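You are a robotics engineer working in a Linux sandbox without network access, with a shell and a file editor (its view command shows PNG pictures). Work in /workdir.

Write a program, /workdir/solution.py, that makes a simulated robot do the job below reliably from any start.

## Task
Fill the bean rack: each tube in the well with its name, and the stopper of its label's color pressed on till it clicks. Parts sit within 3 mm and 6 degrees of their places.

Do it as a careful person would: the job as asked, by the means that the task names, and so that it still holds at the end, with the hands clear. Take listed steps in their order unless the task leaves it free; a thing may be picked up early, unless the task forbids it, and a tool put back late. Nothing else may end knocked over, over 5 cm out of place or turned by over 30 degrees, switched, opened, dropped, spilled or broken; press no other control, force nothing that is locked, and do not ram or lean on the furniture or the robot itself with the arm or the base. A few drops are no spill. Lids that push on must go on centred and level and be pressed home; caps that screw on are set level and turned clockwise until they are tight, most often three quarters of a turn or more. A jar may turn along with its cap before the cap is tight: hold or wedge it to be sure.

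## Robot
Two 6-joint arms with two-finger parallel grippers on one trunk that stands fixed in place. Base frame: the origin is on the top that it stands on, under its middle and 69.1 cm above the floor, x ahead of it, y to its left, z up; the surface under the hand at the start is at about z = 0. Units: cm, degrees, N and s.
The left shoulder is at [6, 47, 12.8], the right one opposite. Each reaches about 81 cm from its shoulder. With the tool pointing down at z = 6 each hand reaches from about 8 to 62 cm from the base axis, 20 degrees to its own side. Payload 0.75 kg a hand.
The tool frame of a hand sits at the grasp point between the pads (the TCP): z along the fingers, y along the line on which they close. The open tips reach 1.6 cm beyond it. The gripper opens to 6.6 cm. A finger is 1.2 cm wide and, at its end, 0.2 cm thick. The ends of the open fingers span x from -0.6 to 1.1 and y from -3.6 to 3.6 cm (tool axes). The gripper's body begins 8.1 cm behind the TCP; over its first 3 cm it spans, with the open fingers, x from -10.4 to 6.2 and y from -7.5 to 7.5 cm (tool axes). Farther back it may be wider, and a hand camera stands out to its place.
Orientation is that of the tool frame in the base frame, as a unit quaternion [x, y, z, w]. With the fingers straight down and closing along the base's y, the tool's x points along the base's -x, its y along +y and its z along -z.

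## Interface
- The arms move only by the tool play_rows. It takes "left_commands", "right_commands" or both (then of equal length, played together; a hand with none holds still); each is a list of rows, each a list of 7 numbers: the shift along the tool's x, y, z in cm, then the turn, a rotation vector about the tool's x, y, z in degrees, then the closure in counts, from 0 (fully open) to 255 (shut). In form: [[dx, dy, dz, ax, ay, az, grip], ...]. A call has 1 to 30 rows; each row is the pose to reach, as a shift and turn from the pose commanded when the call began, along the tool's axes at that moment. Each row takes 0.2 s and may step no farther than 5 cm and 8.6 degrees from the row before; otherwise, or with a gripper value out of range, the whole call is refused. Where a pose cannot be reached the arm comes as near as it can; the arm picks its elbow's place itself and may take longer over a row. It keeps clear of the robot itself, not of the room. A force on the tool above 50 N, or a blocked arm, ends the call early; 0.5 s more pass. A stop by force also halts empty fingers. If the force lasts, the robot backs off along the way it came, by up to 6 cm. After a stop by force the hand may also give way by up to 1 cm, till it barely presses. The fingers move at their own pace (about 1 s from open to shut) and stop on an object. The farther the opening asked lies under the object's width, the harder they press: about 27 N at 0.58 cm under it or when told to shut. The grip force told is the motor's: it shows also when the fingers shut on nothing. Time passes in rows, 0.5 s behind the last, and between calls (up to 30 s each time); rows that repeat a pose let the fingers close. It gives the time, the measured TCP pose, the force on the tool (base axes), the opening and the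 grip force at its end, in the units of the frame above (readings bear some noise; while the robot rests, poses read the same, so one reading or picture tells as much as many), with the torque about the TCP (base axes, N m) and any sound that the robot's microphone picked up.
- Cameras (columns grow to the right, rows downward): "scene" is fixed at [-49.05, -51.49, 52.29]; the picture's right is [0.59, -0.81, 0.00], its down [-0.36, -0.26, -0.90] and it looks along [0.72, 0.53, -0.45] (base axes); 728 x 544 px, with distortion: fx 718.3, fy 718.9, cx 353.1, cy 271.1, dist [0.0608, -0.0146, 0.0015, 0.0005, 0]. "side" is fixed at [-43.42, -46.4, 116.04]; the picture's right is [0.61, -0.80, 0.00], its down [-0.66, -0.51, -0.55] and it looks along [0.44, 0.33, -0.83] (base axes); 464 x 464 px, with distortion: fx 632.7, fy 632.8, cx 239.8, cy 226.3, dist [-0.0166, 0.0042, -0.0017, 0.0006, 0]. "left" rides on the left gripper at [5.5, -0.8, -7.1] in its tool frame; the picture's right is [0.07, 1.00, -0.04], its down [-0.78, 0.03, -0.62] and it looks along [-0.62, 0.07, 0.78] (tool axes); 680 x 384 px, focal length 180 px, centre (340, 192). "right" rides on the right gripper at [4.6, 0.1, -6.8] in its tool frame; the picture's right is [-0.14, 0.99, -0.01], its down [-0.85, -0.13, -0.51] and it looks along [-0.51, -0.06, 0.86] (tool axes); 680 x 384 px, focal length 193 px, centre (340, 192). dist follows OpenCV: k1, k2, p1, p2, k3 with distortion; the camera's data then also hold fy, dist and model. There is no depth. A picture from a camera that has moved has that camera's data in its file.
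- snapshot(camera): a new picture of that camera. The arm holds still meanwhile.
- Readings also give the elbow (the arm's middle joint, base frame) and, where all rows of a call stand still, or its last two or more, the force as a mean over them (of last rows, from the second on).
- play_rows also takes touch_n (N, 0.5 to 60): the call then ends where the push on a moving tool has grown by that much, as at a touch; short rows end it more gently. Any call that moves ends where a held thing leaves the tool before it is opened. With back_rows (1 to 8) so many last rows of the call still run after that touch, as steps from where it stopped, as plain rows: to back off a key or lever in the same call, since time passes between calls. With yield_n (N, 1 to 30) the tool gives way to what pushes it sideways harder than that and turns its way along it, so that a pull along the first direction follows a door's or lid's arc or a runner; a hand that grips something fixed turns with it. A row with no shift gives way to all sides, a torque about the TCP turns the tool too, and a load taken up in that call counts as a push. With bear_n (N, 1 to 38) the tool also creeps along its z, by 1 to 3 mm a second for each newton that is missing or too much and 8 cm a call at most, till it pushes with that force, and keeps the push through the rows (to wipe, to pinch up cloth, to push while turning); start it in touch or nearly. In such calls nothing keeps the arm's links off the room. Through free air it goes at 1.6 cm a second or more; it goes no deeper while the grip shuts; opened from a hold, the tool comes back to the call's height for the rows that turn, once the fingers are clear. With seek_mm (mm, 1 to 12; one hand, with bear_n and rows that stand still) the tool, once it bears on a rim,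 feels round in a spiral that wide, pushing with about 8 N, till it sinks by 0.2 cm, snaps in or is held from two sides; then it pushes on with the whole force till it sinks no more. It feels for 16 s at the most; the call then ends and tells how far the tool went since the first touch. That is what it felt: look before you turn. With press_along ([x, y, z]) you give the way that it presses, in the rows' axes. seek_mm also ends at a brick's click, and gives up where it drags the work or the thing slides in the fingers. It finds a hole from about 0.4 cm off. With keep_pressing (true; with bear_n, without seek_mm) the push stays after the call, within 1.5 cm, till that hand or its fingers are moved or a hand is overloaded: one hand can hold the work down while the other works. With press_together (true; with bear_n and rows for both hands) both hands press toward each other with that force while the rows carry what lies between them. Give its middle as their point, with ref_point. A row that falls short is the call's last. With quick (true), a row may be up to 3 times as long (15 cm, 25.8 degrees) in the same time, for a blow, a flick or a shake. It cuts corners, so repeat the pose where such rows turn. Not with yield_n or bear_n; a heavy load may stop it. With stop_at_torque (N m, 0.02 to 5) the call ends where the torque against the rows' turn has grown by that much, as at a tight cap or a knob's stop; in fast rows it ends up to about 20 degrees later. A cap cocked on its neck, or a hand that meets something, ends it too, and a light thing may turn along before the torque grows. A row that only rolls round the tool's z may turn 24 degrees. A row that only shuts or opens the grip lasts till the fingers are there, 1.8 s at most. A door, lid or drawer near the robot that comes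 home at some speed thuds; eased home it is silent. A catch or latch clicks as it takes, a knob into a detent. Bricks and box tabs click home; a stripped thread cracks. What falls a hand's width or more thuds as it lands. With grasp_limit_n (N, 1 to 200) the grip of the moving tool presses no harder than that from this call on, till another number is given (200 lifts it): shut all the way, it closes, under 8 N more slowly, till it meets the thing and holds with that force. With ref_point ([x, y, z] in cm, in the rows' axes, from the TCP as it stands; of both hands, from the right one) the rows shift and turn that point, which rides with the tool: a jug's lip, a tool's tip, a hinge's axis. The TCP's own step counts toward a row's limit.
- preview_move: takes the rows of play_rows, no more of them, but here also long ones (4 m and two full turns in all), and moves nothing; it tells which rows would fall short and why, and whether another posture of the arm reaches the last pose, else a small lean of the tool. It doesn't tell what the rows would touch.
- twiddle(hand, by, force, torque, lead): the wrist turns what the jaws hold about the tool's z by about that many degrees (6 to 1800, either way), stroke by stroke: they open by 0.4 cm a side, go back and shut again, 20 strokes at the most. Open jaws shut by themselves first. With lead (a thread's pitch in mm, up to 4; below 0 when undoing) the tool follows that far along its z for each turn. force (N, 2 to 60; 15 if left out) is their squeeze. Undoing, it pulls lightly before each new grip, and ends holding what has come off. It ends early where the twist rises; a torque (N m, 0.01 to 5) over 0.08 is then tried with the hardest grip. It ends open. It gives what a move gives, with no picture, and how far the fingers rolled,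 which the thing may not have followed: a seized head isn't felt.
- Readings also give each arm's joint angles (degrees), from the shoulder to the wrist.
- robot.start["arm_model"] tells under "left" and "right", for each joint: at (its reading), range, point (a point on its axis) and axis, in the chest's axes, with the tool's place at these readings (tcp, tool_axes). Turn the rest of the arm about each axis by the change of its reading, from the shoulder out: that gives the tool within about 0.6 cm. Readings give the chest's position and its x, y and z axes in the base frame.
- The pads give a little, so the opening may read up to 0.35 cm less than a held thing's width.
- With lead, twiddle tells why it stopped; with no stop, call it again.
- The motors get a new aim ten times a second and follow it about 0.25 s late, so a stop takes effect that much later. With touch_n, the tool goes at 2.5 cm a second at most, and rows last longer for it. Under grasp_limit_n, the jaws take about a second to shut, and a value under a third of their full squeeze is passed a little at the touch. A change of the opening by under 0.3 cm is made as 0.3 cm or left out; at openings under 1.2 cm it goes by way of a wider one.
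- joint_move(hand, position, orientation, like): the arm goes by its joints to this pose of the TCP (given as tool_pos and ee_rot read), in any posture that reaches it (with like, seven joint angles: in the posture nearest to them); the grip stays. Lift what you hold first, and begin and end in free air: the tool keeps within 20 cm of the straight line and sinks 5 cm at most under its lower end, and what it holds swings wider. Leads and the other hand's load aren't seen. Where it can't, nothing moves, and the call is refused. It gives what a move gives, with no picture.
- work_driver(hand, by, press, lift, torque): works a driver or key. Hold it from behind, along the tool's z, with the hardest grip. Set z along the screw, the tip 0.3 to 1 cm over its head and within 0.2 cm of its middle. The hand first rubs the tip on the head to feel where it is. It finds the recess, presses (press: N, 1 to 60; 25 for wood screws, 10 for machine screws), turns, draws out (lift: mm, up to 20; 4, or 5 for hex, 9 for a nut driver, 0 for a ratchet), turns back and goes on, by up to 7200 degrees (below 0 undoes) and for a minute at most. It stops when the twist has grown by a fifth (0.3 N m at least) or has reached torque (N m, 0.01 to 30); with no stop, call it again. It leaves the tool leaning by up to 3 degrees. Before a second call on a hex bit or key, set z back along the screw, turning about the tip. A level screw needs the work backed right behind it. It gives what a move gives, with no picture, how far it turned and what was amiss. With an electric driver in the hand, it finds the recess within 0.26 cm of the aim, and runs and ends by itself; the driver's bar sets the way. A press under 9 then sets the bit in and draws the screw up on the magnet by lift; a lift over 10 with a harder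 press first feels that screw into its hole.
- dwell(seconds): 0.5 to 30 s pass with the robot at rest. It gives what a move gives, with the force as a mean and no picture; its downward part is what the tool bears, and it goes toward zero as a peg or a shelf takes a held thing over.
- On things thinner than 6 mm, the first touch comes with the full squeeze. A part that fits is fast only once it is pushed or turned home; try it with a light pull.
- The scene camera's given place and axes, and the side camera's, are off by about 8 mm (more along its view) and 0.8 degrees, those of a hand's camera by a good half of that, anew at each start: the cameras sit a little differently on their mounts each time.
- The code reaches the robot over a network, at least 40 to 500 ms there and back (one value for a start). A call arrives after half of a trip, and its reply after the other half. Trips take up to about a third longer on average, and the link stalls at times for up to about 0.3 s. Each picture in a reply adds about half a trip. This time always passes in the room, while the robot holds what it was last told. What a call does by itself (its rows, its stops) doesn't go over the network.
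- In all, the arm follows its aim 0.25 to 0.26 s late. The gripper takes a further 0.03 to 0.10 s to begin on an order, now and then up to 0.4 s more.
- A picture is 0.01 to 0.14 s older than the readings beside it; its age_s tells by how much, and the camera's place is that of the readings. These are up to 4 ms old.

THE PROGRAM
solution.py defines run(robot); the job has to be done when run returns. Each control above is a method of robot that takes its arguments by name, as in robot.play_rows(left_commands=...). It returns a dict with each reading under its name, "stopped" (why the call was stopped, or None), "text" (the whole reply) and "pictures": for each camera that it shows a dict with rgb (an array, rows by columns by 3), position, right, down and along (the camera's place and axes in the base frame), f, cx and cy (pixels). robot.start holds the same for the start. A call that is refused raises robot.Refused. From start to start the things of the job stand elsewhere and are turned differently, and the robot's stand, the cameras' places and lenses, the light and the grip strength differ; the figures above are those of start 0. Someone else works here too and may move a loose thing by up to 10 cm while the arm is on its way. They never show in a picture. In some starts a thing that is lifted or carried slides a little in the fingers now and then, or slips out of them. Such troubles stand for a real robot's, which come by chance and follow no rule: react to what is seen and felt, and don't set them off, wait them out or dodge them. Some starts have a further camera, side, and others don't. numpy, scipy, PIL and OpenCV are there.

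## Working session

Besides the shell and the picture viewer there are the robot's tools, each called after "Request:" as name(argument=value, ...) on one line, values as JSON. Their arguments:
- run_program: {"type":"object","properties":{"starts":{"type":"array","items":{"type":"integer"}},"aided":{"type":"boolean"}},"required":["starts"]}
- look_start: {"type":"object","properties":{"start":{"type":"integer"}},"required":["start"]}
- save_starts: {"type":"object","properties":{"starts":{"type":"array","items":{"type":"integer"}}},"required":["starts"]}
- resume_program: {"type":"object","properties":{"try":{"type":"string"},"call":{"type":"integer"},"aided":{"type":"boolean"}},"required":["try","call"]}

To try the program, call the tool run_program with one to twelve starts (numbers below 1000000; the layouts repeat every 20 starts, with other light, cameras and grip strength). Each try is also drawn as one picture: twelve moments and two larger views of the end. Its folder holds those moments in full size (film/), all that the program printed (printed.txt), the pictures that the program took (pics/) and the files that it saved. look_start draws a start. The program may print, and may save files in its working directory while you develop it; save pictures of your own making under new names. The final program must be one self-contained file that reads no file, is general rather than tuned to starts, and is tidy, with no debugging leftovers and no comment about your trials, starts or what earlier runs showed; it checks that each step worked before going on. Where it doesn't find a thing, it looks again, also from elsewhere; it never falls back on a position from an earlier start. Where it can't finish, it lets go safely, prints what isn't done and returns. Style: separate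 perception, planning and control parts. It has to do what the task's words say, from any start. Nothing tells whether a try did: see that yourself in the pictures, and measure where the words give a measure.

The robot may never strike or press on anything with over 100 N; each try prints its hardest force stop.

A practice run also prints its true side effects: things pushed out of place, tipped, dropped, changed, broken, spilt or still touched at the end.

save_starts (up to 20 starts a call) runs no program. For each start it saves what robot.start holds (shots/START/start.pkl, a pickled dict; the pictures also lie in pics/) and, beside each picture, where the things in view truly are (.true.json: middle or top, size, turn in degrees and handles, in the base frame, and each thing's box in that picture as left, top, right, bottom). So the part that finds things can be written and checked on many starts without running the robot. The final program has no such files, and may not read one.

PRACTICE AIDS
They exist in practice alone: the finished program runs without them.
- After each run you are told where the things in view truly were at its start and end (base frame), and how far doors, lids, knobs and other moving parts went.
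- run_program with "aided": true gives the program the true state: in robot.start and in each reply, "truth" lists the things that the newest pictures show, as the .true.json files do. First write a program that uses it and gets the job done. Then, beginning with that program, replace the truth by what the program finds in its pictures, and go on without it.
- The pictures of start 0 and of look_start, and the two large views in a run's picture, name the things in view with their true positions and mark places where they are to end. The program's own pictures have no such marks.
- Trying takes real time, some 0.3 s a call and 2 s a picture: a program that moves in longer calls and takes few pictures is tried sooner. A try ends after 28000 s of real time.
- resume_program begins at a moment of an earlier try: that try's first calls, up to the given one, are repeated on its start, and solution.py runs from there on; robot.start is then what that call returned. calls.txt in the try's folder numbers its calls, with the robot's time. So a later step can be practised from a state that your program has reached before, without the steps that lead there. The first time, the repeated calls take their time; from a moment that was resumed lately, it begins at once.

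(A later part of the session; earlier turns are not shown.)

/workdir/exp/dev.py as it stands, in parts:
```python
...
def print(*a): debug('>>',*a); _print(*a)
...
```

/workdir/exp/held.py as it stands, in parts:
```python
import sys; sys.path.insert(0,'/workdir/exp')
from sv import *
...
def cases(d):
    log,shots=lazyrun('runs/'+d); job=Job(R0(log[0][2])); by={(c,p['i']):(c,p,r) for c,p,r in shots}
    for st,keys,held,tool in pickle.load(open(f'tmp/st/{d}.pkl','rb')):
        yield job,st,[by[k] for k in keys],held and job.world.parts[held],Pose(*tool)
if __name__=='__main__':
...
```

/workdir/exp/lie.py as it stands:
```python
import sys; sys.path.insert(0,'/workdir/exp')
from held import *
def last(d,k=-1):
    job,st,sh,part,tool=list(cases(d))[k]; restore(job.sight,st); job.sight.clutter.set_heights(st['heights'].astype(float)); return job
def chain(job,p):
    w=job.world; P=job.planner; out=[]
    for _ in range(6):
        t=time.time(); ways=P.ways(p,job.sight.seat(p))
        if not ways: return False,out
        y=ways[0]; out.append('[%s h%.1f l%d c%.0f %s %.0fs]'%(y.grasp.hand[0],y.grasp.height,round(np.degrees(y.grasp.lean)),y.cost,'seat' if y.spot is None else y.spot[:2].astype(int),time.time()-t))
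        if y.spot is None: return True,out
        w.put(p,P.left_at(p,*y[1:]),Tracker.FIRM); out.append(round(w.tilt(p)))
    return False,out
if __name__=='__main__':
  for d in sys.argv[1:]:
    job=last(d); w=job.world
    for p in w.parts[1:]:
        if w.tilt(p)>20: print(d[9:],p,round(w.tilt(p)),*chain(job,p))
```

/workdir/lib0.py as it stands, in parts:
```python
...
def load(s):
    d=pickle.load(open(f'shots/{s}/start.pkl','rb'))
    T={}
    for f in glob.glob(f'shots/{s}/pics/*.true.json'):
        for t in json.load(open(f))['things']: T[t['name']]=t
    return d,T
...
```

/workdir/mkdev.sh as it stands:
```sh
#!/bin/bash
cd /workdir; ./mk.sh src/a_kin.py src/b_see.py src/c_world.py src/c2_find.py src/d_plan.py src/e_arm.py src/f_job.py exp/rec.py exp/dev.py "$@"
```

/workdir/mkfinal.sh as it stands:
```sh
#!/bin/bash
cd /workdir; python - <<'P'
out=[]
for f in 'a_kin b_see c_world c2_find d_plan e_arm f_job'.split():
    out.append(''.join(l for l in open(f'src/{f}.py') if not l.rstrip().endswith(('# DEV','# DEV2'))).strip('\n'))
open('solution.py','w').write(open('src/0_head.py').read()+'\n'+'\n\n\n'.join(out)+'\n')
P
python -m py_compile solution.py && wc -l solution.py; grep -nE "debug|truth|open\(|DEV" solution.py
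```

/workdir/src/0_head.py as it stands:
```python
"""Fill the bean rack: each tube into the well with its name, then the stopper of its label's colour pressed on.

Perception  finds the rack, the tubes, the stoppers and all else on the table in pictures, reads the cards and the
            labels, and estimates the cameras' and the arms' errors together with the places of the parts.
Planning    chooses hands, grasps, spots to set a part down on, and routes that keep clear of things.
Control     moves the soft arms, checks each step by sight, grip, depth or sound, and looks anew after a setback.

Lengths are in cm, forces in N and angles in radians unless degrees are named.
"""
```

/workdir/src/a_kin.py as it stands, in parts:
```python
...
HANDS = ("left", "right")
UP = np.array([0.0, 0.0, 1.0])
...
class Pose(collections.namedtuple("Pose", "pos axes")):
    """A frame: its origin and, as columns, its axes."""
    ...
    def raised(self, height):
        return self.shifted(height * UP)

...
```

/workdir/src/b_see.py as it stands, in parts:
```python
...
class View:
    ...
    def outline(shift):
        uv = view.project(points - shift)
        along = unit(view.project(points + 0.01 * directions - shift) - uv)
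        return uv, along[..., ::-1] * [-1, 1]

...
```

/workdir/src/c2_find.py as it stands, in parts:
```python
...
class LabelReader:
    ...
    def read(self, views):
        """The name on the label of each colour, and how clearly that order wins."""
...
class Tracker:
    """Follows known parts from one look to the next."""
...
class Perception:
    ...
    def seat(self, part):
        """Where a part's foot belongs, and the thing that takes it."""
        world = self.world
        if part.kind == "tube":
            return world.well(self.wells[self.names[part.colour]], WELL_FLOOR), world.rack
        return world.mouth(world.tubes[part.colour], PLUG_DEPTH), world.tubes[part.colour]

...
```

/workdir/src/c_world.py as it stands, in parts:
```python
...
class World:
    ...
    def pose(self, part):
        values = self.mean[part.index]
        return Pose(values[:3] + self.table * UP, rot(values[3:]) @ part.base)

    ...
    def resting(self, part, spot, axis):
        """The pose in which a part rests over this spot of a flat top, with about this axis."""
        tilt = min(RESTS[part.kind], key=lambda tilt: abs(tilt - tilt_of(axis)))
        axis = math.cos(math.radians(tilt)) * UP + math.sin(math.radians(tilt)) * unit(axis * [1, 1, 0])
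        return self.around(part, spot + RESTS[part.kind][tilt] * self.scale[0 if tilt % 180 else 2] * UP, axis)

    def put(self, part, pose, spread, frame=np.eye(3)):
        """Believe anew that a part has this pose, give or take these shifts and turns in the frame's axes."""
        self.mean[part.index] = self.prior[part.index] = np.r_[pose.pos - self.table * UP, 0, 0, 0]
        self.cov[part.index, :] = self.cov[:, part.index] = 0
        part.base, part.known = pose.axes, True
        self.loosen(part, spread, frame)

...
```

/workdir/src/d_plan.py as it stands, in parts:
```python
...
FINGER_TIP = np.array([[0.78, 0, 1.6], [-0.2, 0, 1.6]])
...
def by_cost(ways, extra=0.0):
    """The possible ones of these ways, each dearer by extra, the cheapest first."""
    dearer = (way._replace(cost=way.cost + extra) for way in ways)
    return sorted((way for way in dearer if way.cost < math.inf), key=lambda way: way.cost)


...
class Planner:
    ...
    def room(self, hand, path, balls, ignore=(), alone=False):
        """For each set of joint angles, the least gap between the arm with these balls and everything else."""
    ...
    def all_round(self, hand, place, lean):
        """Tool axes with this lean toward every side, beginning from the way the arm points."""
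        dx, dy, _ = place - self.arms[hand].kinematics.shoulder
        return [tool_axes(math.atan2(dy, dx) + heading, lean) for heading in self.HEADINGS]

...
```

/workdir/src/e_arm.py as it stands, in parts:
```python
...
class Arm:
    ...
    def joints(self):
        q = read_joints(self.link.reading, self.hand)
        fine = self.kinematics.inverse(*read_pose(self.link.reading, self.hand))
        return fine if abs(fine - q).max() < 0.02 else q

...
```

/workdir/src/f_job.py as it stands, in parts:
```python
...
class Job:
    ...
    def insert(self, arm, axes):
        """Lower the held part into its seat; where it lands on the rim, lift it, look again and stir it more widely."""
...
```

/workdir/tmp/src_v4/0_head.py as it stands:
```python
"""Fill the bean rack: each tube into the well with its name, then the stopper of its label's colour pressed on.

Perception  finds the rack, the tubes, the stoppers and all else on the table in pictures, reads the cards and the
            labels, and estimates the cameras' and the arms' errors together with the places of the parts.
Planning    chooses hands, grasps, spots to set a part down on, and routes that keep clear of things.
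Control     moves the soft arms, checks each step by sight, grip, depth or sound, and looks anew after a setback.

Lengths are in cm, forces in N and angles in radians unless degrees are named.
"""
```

Request:
run_program(starts=[52,53,54,55,56,57,58,59,61,65,66,69], aided=true)

```text
start 52: the program ran to its end; ended at 831 s after 434 calls; force stops 0; side effects: none; picture: runs/021_start52/film.png
truly, at the start (base frame, cm): kenya bean tube middle [30.0, 22.8, 3.6], turned -108.0 degrees; peru bean tube middle [17.1, -21.7, 3.6], turned 28.0 degrees; java bean tube middle [22.6, 1.0, 3.6], turned -103.0 degrees; decaf bean tube middle [15.4, -1.2, 3.6], turned -11.0 degrees; red stopper middle [44.5, -6.4, 0.4], turned -152.0 degrees; green stopper middle [17.3, 8.4, 0.4], turned -156.0 degrees; blue stopper middle [46.1, -31.2, 0.4], turned 104.0 degrees; yellow stopper middle [42.9, -15.9, 0.4], turned -20.0 degrees; bean rack middle [33.2, -1.6, 0.8], turned -93.0 degrees; scrap tray middle [28.2, 34.5, 0.2], turned -102.0 degrees; dish soap middle [62.0, 3.8, 10.0], turned 119.0 degrees; white pail middle [63.3, -22.2, 6.7], turned -110.0 degrees; cracked seal middle [40.0, 45.6, 0.0], turned 98.0 degrees
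truly, at the end (base frame, cm): kenya bean tube middle [34.9, 6.8, 4.3], turned -147.0 degrees; peru bean tube middle [34.7, 1.2, 4.3], turned 50.0 degrees; java bean tube middle [34.4, -4.4, 4.3], turned -87.0 degrees; decaf bean tube middle [34.2, -10.1, 4.3], turned 13.0 degrees; red stopper middle [34.9, 6.8, 9.2], turned 162.0 degrees; green stopper middle [34.7, 1.2, 9.2], turned -171.0 degrees; blue stopper middle [34.4, -4.4, 9.2], turned -176.0 degrees; yellow stopper middle [34.2, -10.1, 9.2], turned -8.0 degrees; scrap tray middle [28.2, 34.5, 0.2], turned -102.0 degrees; cracked seal middle [40.0, 45.6, 0.0], turned 98.0 degrees; red seal middle [25.7, 55.6, 0.0], turned 119.0 degrees; drip nozzle middle [39.3, -67.3, 7.2], turned 48.0 degrees; valve block middle [39.3, -67.3, 5.5], turned -132.0 degrees; ball lever middle [38.4, 71.6, 3.4], turned -29.0 degrees; pin block middle [38.4, 71.6, 0.5], turned -29.0 degrees; tap leaflet middle [54.7, 67.2, 11.8], turned -101.0 degrees
Setback: the yellow tube slipped out of the fingers.
Setback: the blue stopper slipped out of the fingers.
The bean rack is filled.

start 53: the program ran to its end; ended at 749 s after 474 calls; force stops 0; side effects: none; picture: runs/021_start53/film.png
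truly, at the start (base frame, cm): kenya bean tube middle [38.8, 12.6, 3.9], turned 151.0 degrees; peru bean tube middle [46.5, 6.2, 3.9], turned 152.0 degrees; decaf bean tube middle [51.5, -12.6, 3.9], turned 166.0 degrees; java bean tube middle [11.2, -29.9, 3.9], turned -57.0 degrees; red stopper middle [17.9, -14.7, 0.6], turned 17.0 degrees; green stopper middle [44.5, -27.8, 0.6], turned -16.0 degrees; yellow stopper middle [24.4, -13.0, 0.6], turned 76.0 degrees; blue stopper middle [25.2, 12.5, 0.6], turned -78.0 degrees; bean rack middle [36.0, -14.5, 1.0], turned -93.0 degrees; scrap tray middle [37.8, 27.5, 0.5], turned -52.0 degrees; coffee tin middle [63.0, -0.3, 4.4], turned 117.0 degrees; red seal middle [31.1, 38.7, 0.4], turned 72.0 degrees; cracked seal middle [51.6, 41.1, 0.4], turned 101.0 degrees
truly, at the end (base frame, cm): kenya bean tube middle [37.9, -5.3, 4.5], turned 125.0 degrees; peru bean tube middle [37.5, -11.4, 4.5], turned 180.0 degrees; decaf bean tube middle [37.3, -17.7, 4.5], turned -144.0 degrees; java bean tube middle [36.9, -23.9, 4.5], turned -92.0 degrees; red stopper middle [37.9, -5.3, 9.4], turned 29.0 degrees; green stopper middle [37.5, -11.4, 9.4], turned 68.0 degrees; yellow stopper middle [37.3, -17.7, 9.4], turned 113.0 degrees; blue stopper middle [36.9, -23.9, 9.4], turned -71.0 degrees; red seal middle [31.1, 38.7, 0.4], turned 72.0 degrees; scrap tray middle [37.8, 27.5, 0.5], turned -52.0 degrees; cracked seal middle [51.6, 41.1, 0.4], turned 101.0 degrees; bean rack middle [35.9, -14.5, 1.0], turned -93.0 degrees; ball lever middle [47.3, 69.0, 4.4], turned -95.0 degrees; drip nozzle middle [30.9, -77.7, 6.3], turned 86.0 degrees
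Setback: the green tube slipped out of the fingers.
Setback: the yellow stopper slipped out of the fingers.
The bean rack is filled.

start 54: the program ran to its end; ended at 923 s after 502 calls; force stops 0; side effects: stopper peru was dropped, not set down; picture: runs/021_start54/film.png
truly, at the start (base frame, cm): decaf bean tube middle [38.5, 8.6, 3.6], turned 104.0 degrees; kenya bean tube middle [40.4, 27.6, 3.6], turned -130.0 degrees; java bean tube middle [21.0, 28.9, 3.6], turned -34.0 degrees; peru bean tube middle [37.6, -34.2, 3.6], turned 176.0 degrees; yellow stopper middle [14.7, 8.7, 0.4], turned -137.0 degrees; red stopper middle [32.2, 17.2, 0.4], turned -76.0 degrees; blue stopper middle [12.3, -4.5, 0.4], turned 147.0 degrees; green stopper middle [39.6, -7.9, 0.4], turned -80.0 degrees; bean rack middle [29.1, -2.0, 0.8], turned -90.0 degrees; scrap tray middle [27.3, 41.2, 0.3], turned -155.0 degrees; cracked seal middle [39.3, 47.7, 0.1], turned 38.0 degrees; red seal middle [32.0, 50.6, 0.1], turned 109.0 degrees; white pail middle [52.2, -22.5, 7.0], turned -9.0 degrees; tap leaflet middle [57.4, 60.8, 12.0], turned -86.0 degrees
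truly, at the end (base frame, cm): 
Setback: the yellow tube slipped out of the fingers.
Setback: the green stopper slipped out of the fingers.
Setback: nothing that is left to do can be seen and reached.
Setback: nothing that is left to do can be seen and reached.
Setback: nothing that is left to do can be seen and reached.
Setback: nothing that is left to do can be seen and reached.
Not done: green stopper

start 55: the program ran to its end; ended at 973 s after 566 calls; force stops 0; side effects: none; picture: runs/021_start55/film.png
truly, at the start (base frame, cm): kenya bean tube middle [13.9, -13.5, 3.7], turned 60.0 degrees; java bean tube middle [38.3, 11.6, 3.7], turned 16.0 degrees; peru bean tube middle [13.4, 1.4, 3.7], turned 124.0 degrees; decaf bean tube middle [30.5, 16.7, 3.7], turned 179.0 degrees; red stopper middle [37.8, -12.8, 0.6], turned -61.0 degrees; blue stopper middle [33.3, 2.6, 0.6], turned 168.0 degrees; green stopper middle [19.0, 18.8, 0.6], turned -121.0 degrees; yellow stopper middle [37.8, -37.4, 0.6], turned 33.0 degrees; coffee tin middle [23.6, -33.6, 4.5], turned 123.0 degrees; bean rack middle [25.2, -11.5, 1.0], turned -89.0 degrees; steel pitcher middle [53.4, 26.8, 6.2], turned 75.0 degrees; coffee tin middle [46.2, -48.3, 4.5], turned 134.0 degrees; scrap tray middle [31.0, 37.3, 0.5], turned -59.0 degrees
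truly, at the end (base frame, cm): kenya bean tube middle [26.4, -2.9, 4.3], turned 48.0 degrees; java bean tube middle [26.5, -8.6, 4.3], turned -20.0 degrees; peru bean tube middle [26.6, -14.3, 4.3], turned -8.0 degrees; decaf bean tube middle [26.5, -20.0, 4.3], turned -78.0 degrees; red stopper middle [26.4, -2.9, 9.0], turned 32.0 degrees; blue stopper middle [58.9, -0.5, 1.3], turned 165.0 degrees; green stopper middle [26.6, -14.3, 9.0], turned -129.0 degrees; yellow stopper middle [26.5, -20.0, 9.0], turned 39.0 degrees; coffee tin middle [23.6, -33.6, 4.5], turned 123.0 degrees; cracked seal middle [26.2, 47.1, 0.3], turned 53.0 degrees; scrap tray middle [31.0, 37.3, 0.5], turned -59.0 degrees; red seal middle [17.8, 48.7, 0.3], turned 142.0 degrees; coffee tin middle [46.2, -48.3, 4.5], turned 134.0 degrees; tap leaflet middle [52.7, 61.6, 13.4], turned -91.0 degrees; steel pitcher middle [53.4, 26.8, 6.2], turned 75.0 degrees; ball lever middle [30.2, 72.8, 4.1], turned -107.0 degrees
Setback: the green tube slipped out of the fingers.
Setback: the blue stopper slipped out of the fingers.
Setback: nothing that is left to do can be seen and reached.
Setback: nothing that is left to do can be seen and reached.
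Setback: nothing that is left to do can be seen and reached.
Setback: nothing that is left to do can be seen and reached.
Not done: blue stopper

start 56: the program ran to its end; ended at 817 s after 470 calls; force stops 0; side effects: none; picture: runs/021_start56/film.png
truly, at the start (base frame, cm): decaf bean tube middle [15.4, 8.4, 4.0], turned 6.0 degrees; java bean tube middle [42.0, -17.4, 4.0], turned 117.0 degrees; peru bean tube middle [37.0, 16.6, 4.0], turned 146.0 degrees; kenya bean tube middle [47.5, -7.1, 4.0], turned -45.0 degrees; yellow stopper middle [48.2, -25.5, 0.7], turned 6.0 degrees; blue stopper middle [39.9, -1.1, 0.7], turned -165.0 degrees; green stopper middle [16.5, -4.9, 0.7], turned 79.0 degrees; red stopper middle [22.4, -30.6, 0.7], turned 103.0 degrees; bean rack middle [30.9, -6.4, 1.1], turned -85.0 degrees; dish soap middle [55.6, 25.3, 10.7], turned 130.0 degrees; scrap tray middle [32.5, 36.3, 0.5], turned -142.0 degrees; cracked seal middle [39.0, 44.4, 0.4], turned 49.0 degrees; red seal middle [29.1, 45.3, 0.4], turned 114.0 degrees
truly, at the end (base frame, cm): decaf bean tube middle [31.5, 2.7, 4.7], turned -8.0 degrees; java bean tube middle [32.1, -3.3, 4.7], turned 151.0 degrees; peru bean tube middle [32.6, -9.2, 4.7], turned -6.0 degrees; kenya bean tube middle [33.2, -15.2, 4.7], turned -39.0 degrees; yellow stopper middle [31.5, 2.7, 9.7], turned 72.0 degrees; blue stopper middle [32.1, -3.3, 9.7], turned 126.0 degrees; green stopper middle [32.6, -9.2, 9.7], turned 89.0 degrees; red stopper middle [33.2, -15.2, 9.7], turned 166.0 degrees; red seal middle [29.1, 45.3, 0.4], turned 114.0 degrees; scrap tray middle [32.5, 36.3, 0.5], turned -142.0 degrees; cracked seal middle [39.0, 44.4, 0.4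], turned 49.0 degrees; dish soap middle [55.6, 25.3, 10.7], turned 130.0 degrees; tap leaflet middle [54.5, 61.0, 12.2], turned -82.0 degrees; drip nozzle middle [24.1, -72.6, 1.4], turned 87.0 degrees; ball lever middle [35.2, 74.9, 3.8], turned -90.0 degrees; valve block middle [24.1, -72.6, -0.4], turned -93.0 degrees
Setback: the green tube slipped out of the fingers.
Setback: the red stopper slipped out of the fingers.
The bean rack is filled.

start 57: the program ran to its end; ended at 965 s after 608 calls; force stops 0; side effects: none; picture: runs/021_start57/film.png
truly, at the start (base frame, cm): peru bean tube middle [17.4, -13.7, 3.9], turned -75.0 degrees; decaf bean tube middle [37.9, -33.2, 3.9], turned -101.0 degrees; java bean tube middle [27.3, 24.5, 3.9], turned 92.0 degrees; kenya bean tube middle [49.8, 21.6, 3.9], turned 85.0 degrees; green stopper middle [19.5, -0.3, 0.9], turned -8.0 degrees; yellow stopper middle [43.2, 15.0, 0.9], turned -33.0 degrees; blue stopper middle [42.8, -27.2, 0.9], turned -118.0 degrees; red stopper middle [51.9, 2.9, 0.9], turned 57.0 degrees; bean rack middle [32.6, -2.6, 1.3], turned -87.0 degrees; coffee tin middle [34.1, -49.0, 4.8], turned 117.0 degrees; white pail middle [60.7, -17.7, 7.6], turned -72.0 degrees; scrap tray middle [40.8, 36.5, 0.9], turned -58.0 degrees
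truly, at the end (base frame, cm): peru bean tube middle [33.5, 6.7, 4.5], turned 77.0 degrees; decaf bean tube middle [33.9, 0.6, 4.5], turned -4.0 degrees; java bean tube middle [34.1, -5.6, 4.5], turned 76.0 degrees; kenya bean tube middle [34.4, -11.7, 4.5], turned -161.0 degrees; green stopper middle [33.5, 6.7, 9.0], turned -5.0 degrees; yellow stopper middle [33.9, 0.6, 9.0], turned -66.0 degrees; blue stopper middle [34.1, -5.6, 9.0], turned -155.0 degrees; red stopper middle [34.4, -11.7, 9.0], turned 35.0 degrees; coffee tin middle [34.1, -49.0, 4.8], turned 117.0 degrees; red seal middle [28.0, 53.7, 0.7], turned 108.0 degrees; scrap tray middle [40.8, 36.5, 0.9], turned -58.0 degrees; cracked seal middle [43.2, 54.2, 0.7], turned 136.0 degrees; drip nozzle middle [19.8, -71.3, 1.8], turned 86.0 degrees; valve block middle [19.8, -71.3, 0.0], turned -94.0 degrees
Setback: the red tube slipped out of the fingers.
Setback: the green tube slipped out of the fingers.
Setback: the yellow stopper slipped out of the fingers.
The bean rack is filled.

start 58: the program ran to its end; ended at 899 s after 548 calls; force stops 0; side effects: none; picture: runs/021_start58/film.png
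truly, at the start (base frame, cm): java bean tube middle [15.5, -17.0, 4.2], turned 50.0 degrees; decaf bean tube middle [51.1, -25.2, 4.2], turned 156.0 degrees; peru bean tube middle [29.2, 14.0, 4.2], turned -36.0 degrees; kenya bean tube middle [14.0, -6.9, 4.2], turned 67.0 degrees; blue stopper middle [38.6, 20.2, 1.1], turned -156.0 degrees; yellow stopper middle [22.2, -2.8, 1.1], turned -9.0 degrees; green stopper middle [26.1, -31.0, 1.1], turned 133.0 degrees; red stopper middle [48.5, 7.9, 1.1], turned -36.0 degrees; bean rack middle [32.3, -7.9, 1.5], turned -93.0 degrees; steel pitcher middle [27.2, 27.2, 6.6], turned -177.0 degrees; scrap tray middle [34.6, 45.0, 0.9], turned -31.0 degrees; red seal middle [23.9, 48.7, 0.8], turned 58.0 degrees
truly, at the end (base frame, cm): java bean tube middle [34.3, 1.5, 4.8], turned 34.0 degrees; decaf bean tube middle [34.0, -4.8, 4.8], turned 88.0 degrees; peru bean tube middle [33.5, -11.1, 4.8], turned -24.0 degrees; kenya bean tube middle [33.2, -17.3, 4.8], turned 67.0 degrees; blue stopper middle [34.3, 1.5, 9.5], turned -55.0 degrees; yellow stopper middle [34.0, -4.8, 9.5], turned -101.0 degrees; green stopper middle [33.5, -11.1, 9.5], turned 115.0 degrees; red stopper middle [33.2, -17.3, 9.5], turned -41.0 degrees; steel pitcher middle [27.2, 27.2, 6.6], turned -177.0 degrees; red seal middle [23.9, 48.7, 0.8], turned 58.0 degrees; scrap tray middle [34.6, 45.0, 0.9], turned -31.0 degrees; cracked seal middle [34.2, 57.4, 0.8], turned 139.0 degrees; drip nozzle middle [28.4, -73.2, 6.6], turned 138.0 degrees; valve block middle [28.4, -73.2, 4.9], turned -42.0 degrees; tap leaflet middle [59.6, 64.2, 13.6], turned -89.0 degrees
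Setback: the yellow tube slipped out of the fingers.
Setback: the green stopper slipped out of the fingers.
The bean rack is filled.

start 59: the program ran to its end; ended at 1008 s after 547 calls; force stops 0; side effects: none; picture: runs/021_start59/film.png
truly, at the start (base frame, cm): decaf bean tube middle [41.6, -19.5, 3.4], turned 141.0 degrees; kenya bean tube middle [35.0, 23.6, 3.4], turned 34.0 degrees; peru bean tube middle [13.4, -21.0, 3.4], turned 39.0 degrees; java bean tube middle [44.3, 6.9, 3.4], turned -138.0 degrees; yellow stopper middle [25.2, -31.9, 0.5], turned 28.0 degrees; red stopper middle [25.3, -3.2, 0.5], turned 153.0 degrees; green stopper middle [10.5, -3.7, 0.5], turned 78.0 degrees; blue stopper middle [53.2, 24.5, 0.5], turned 39.0 degrees; scrap tray middle [31.4, 49.0, 0.4], turned -65.0 degrees; red seal middle [35.2, 60.6, 0.2], turned 112.0 degrees; cracked seal middle [43.8, 63.6, 0.2], turned 148.0 degrees; tap leaflet middle [58.2, 69.0, 12.3], turned -89.0 degrees; drip nozzle middle [29.2, -60.9, -1.8], turned 84.0 degrees; coffee tin middle [62.4, -27.7, 4.3], turned -46.0 degrees; valve block middle [29.2, -60.9, -3.6], turned -96.0 degrees
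truly, at the end (base frame, cm): decaf bean tube middle [35.3, 12.2, 4.0], turned 137.0 degrees; kenya bean tube middle [35.2, 6.3, 4.0], turned -11.0 degrees; peru bean tube middle [35.2, 0.6, 4.0], turned -153.0 degrees; java bean tube middle [35.2, -5.2, 4.0], turned -153.0 degrees; yellow stopper middle [35.3, 12.2, 8.5], turned -39.0 degrees; red stopper middle [35.2, 6.3, 8.5], turned -117.0 degrees; green stopper middle [35.2, 0.6, 8.5], turned -22.0 degrees; blue stopper middle [35.2, -5.2, 8.5], turned -69.0 degrees; scrap tray middle [31.4, 49.0, 0.4], turned -65.0 degrees; red seal middle [35.2, 60.6, 0.2], turned 112.0 degrees; drip nozzle middle [29.2, -60.9, -1.8], turned 84.0 degrees; valve block middle [29.2, -60.9, -3.6], turned -96.0 degrees; cracked seal middle [43.8, 63.6, 0.2], turned 148.0 degrees
Setback: the green tube slipped out of the fingers.
Setback: the blue stopper slipped out of the fingers.
The bean rack is filled.

start 61: the program ran to its end; ended at 833 s after 514 calls; force stops 0; side effects: none; picture: runs/021_start61/film.png
truly, at the start (base frame, cm): peru bean tube middle [29.6, -29.1, 4.1], turned -157.0 degrees; kenya bean tube middle [37.3, 22.1, 4.1], turned 113.0 degrees; decaf bean tube middle [46.8, -18.2, 4.1], turned -76.0 degrees; java bean tube middle [42.4, 8.1, 4.1], turned -119.0 degrees; green stopper middle [30.7, 19.3, 1.0], turned 121.0 degrees; red stopper middle [26.4, -20.4, 1.0], turned -108.0 degrees; yellow stopper middle [6.6, 15.0, 1.0], turned 34.0 degrees; blue stopper middle [19.0, -5.8, 1.0], turned 86.0 degrees; dish soap middle [44.1, -5.7, 11.1], turned 39.0 degrees; bean rack middle [29.0, -1.6, 1.4], turned -95.0 degrees; scrap tray middle [34.3, 41.1, 0.9], turned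 -50.0 degrees
truly, at the end (base frame, cm): peru bean tube middle [31.0, 7.0, 4.7], turned -115.0 degrees; kenya bean tube middle [30.5, 1.2, 4.7], turned 31.0 degrees; decaf bean tube middle [30.1, -4.5, 4.7], turned -63.0 degrees; java bean tube middle [29.6, -10.4, 4.7], turned -127.0 degrees; green stopper middle [31.0, 7.0, 9.3], turned -71.0 degrees; red stopper middle [30.5, 1.2, 9.3], turned -96.0 degrees; yellow stopper middle [30.1, -4.5, 9.3], turned 42.0 degrees; blue stopper middle [29.6, -10.4, 9.3], turned -4.0 degrees; scrap tray middle [34.3, 41.1, 0.9], turned -50.0 degrees; red seal middle [25.0, 51.9, 0.7], turned 127.0 degrees; cracked seal middle [43.2, 51.8, 0.7], turned 100.0 degrees; drip nozzle middle [29.0, -67.5, 2.8], turned 117.0 degrees; valve block middle [29.0, -67.5, 1.0], turned -63.0 degrees; tap leaflet middle [56.7, 65.3, 13.3], turned -90.0 degrees
Setback: the yellow tube slipped out of the fingers.
Setback: the red stopper is not where it was.
Setback: the green stopper slipped out of the fingers.
Setback: the green stopper is not where it was.
The bean rack is filled.

start 65: the program ran to its end; ended at 819 s after 511 calls; force stops 0; side effects: none; picture: runs/021_start65/film.png
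truly, at the start (base frame, cm): decaf bean tube middle [25.9, 15.6, 3.9], turned -15.0 degrees; java bean tube middle [51.6, -6.2, 3.9], turned -62.0 degrees; kenya bean tube middle [34.1, -19.3, 3.9], turned -52.0 degrees; peru bean tube middle [57.2, -28.7, 3.9], turned 68.0 degrees; yellow stopper middle [41.7, -19.2, 0.4], turned -110.0 degrees; blue stopper middle [52.1, 23.2, 0.4], turned 53.0 degrees; red stopper middle [19.3, -1.3, 0.4], turned 50.0 degrees; green stopper middle [28.2, 8.6, 0.4], turned -151.0 degrees; bean rack middle [39.7, 1.5, 0.8], turned -76.0 degrees; steel pitcher middle [18.8, -28.1, 5.8], turned -108.0 degrees; white pail middle [46.3, -46.3, 6.9], turned -159.0 degrees; scrap tray middle [32.2, 40.3, 0.2], turned -39.0 degrees; dish soap middle [70.0, 11.3, 10.3], turned -114.0 degrees
truly, at the end (base frame, cm): decaf bean tube middle [38.8, 10.6, 4.5], turned -37.0 degrees; java bean tube middle [40.4, 4.7, 4.5], turned -52.0 degrees; kenya bean tube middle [41.8, -0.9, 4.5], turned -104.0 degrees; peru bean tube middle [43.4, -6.6, 4.5], turned 156.0 degrees; yellow stopper middle [38.8, 10.6, 9.7], turned 141.0 degrees; blue stopper middle [40.4, 4.7, 9.7], turned 0.0 degrees; red stopper middle [41.8, -0.9, 9.7], turned 55.0 degrees; green stopper middle [43.4, -6.6, 9.7], turned -113.0 degrees; steel pitcher middle [18.8, -28.1, 5.8], turned -108.0 degrees; white pail middle [46.3, -46.3, 6.9], turned -159.0 degrees; scrap tray middle [32.2, 40.3, 0.2], turned -39.0 degrees; red seal middle [26.4, 60.0, -0.1], turned 97.0 degrees; cracked seal middle [34.6, 58.1, -0.1], turned 132.0 degrees; drip nozzle middle [52.8, -66.9, 6.9], turned 111.0 degrees; slotted board middle [27.6, -76.2, 4.5], turned -85.0 degrees; valve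 block middle [52.8, -66.9, 5.2], turned -69.0 degrees
Setback: the blue tube slipped out of the fingers.
Setback: the yellow stopper slipped out of the fingers.
The bean rack is filled.

start 66: the program ran to its end; ended at 1036 s after 544 calls; force stops 0; side effects: none; picture: runs/021_start66/film.png
truly, at the start (base frame, cm): peru bean tube middle [43.5, -1.0, 3.8], turned -33.0 degrees; decaf bean tube middle [25.4, 25.0, 3.8], turned 175.0 degrees; java bean tube middle [28.5, -16.0, 3.8], turned 60.0 degrees; kenya bean tube middle [0.8, 29.2, 3.8], turned 107.0 degrees; green stopper middle [16.1, 6.3, 0.4], turned -153.0 degrees; yellow stopper middle [18.1, -10.7, 0.4], turned 59.0 degrees; blue stopper middle [44.8, -11.3, 0.4], turned -149.0 degrees; red stopper middle [46.0, 24.9, 0.4], turned -110.0 degrees; bean rack middle [30.5, 8.7, 0.9], turned -88.0 degrees; coffee tin middle [54.8, 35.9, 4.2], turned -2.0 degrees; drip nozzle middle [36.0, -59.4, 4.4], turned 108.0 degrees; valve block middle [36.0, -59.4, 2.7], turned -72.0 degrees
truly, at the end (base frame, cm): peru bean tube middle [31.6, 17.2, 4.5], turned -152.0 degrees; decaf bean tube middle [31.8, 11.5, 4.5], turned 139.0 degrees; java bean tube middle [31.9, 6.0, 4.5], turned 69.0 degrees; kenya bean tube middle [32.0, 0.3, 4.5], turned 108.0 degrees; green stopper middle [-15.5, 30.1, 0.4], turned -72.0 degrees; yellow stopper middle [31.8, 11.5, 9.6], turned 53.0 degrees; blue stopper middle [31.9, 6.0, 9.6], turned -113.0 degrees; red stopper middle [32.0, 0.3, 9.6], turned -67.0 degrees; scrap tray middle [28.1, 50.1, 0.4], turned -136.0 degrees; drip nozzle middle [36.0, -59.4, 4.4], turned 108.0 degrees; valve block middle [36.0, -59.4, 2.7], turned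 -72.0 degrees; red seal middle [26.1, 61.3, 0.1], turned 113.0 degrees; cracked seal middle [35.7, 60.6, 0.1], turned 115.0 degrees; slotted board middle [17.5, -66.6, 2.0], turned -85.0 degrees; coffee tin middle [54.8, 35.9, 4.2], turned -2.0 degrees; white drip cone middle [40.9, -66.5, 2.3], turned 59.0 degrees
Setback: the green tube slipped out of the fingers.
Setback: the green stopper slipped out of the fingers.
Setback: nothing that is left to do can be seen and reached.
Setback: nothing that is left to do can be seen and reached.
Setback: nothing that is left to do can be seen and reached.
Setback: nothing that is left to do can be seen and reached.
Not done: green stopper

start 69: the program ran to its end; ended at 1178 s after 585 calls; force stops 0; side effects: none; picture: runs/021_start69/film.png
truly, at the start (base frame, cm): decaf bean tube middle [33.2, -28.7, 3.7], turned -122.0 degrees; kenya bean tube middle [38.7, 6.7, 3.7], turned -178.0 degrees; peru bean tube middle [40.8, 29.6, 3.7], turned -149.0 degrees; java bean tube middle [20.5, 24.7, 3.7], turned -137.0 degrees; yellow stopper middle [7.2, 16.6, 0.4], turned 92.0 degrees; red stopper middle [43.0, 0.8, 0.4], turned -29.0 degrees; green stopper middle [15.9, 8.9, 0.4], turned -4.0 degrees; blue stopper middle [41.2, -19.9, 0.4], turned 27.0 degrees; bean rack middle [30.1, 1.8, 0.8], turned -87.0 degrees; scrap tray middle [33.9, 54.2, 0.3], turned -149.0 degrees; cracked seal middle [38.6, 62.6, 0.0], turned 126.0 degrees; tap leaflet middle [54.9, 68.9, 13.1], turned -88.0 degrees; red seal middle [26.4, 64.7, 0.0], turned 40.0 degrees; coffee tin middle [59.9, -23.1, 4.2], turned 39.0 degrees
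truly, at the end (base frame, cm): decaf bean tube middle [31.0, 10.8, 4.3], turned -119.0 degrees; kenya bean tube middle [31.3, 4.9, 4.3], turned -39.0 degrees; peru bean tube middle [31.7, -1.0, 4.3], turned 144.0 degrees; java bean tube middle [32.0, -7.0, 4.3], turned -144.0 degrees; yellow stopper middle [31.0, 10.8, 9.1], turned 65.0 degrees; red stopper middle [31.3, 4.9, 9.1], turned -23.0 degrees; green stopper middle [31.7, -1.0, 9.1], turned 7.0 degrees; blue stopper middle [32.0, -7.0, 9.1], turned 88.0 degrees; scrap tray middle [33.9, 54.2, 0.3], turned -149.0 degrees; drip nozzle middle [34.3, -63.6, 3.2], turned 101.0 degrees; valve block middle [34.3, -63.6, 1.4], turned -79.0 degrees; red seal middle [26.4, 64.7, 0.0], turned 40.0 degrees; cracked seal middle [38.6, 62.6, 0.0], turned 126.0 degrees; white drip cone middle [33.4, -70.5, 1.1], turned 90.0 degrees
Setback: the red tube slipped out of the fingers.
Setback: the red tube is not where it was.
Setback: the blue stopper slipped out of the fingers.
The bean rack is filled.
```

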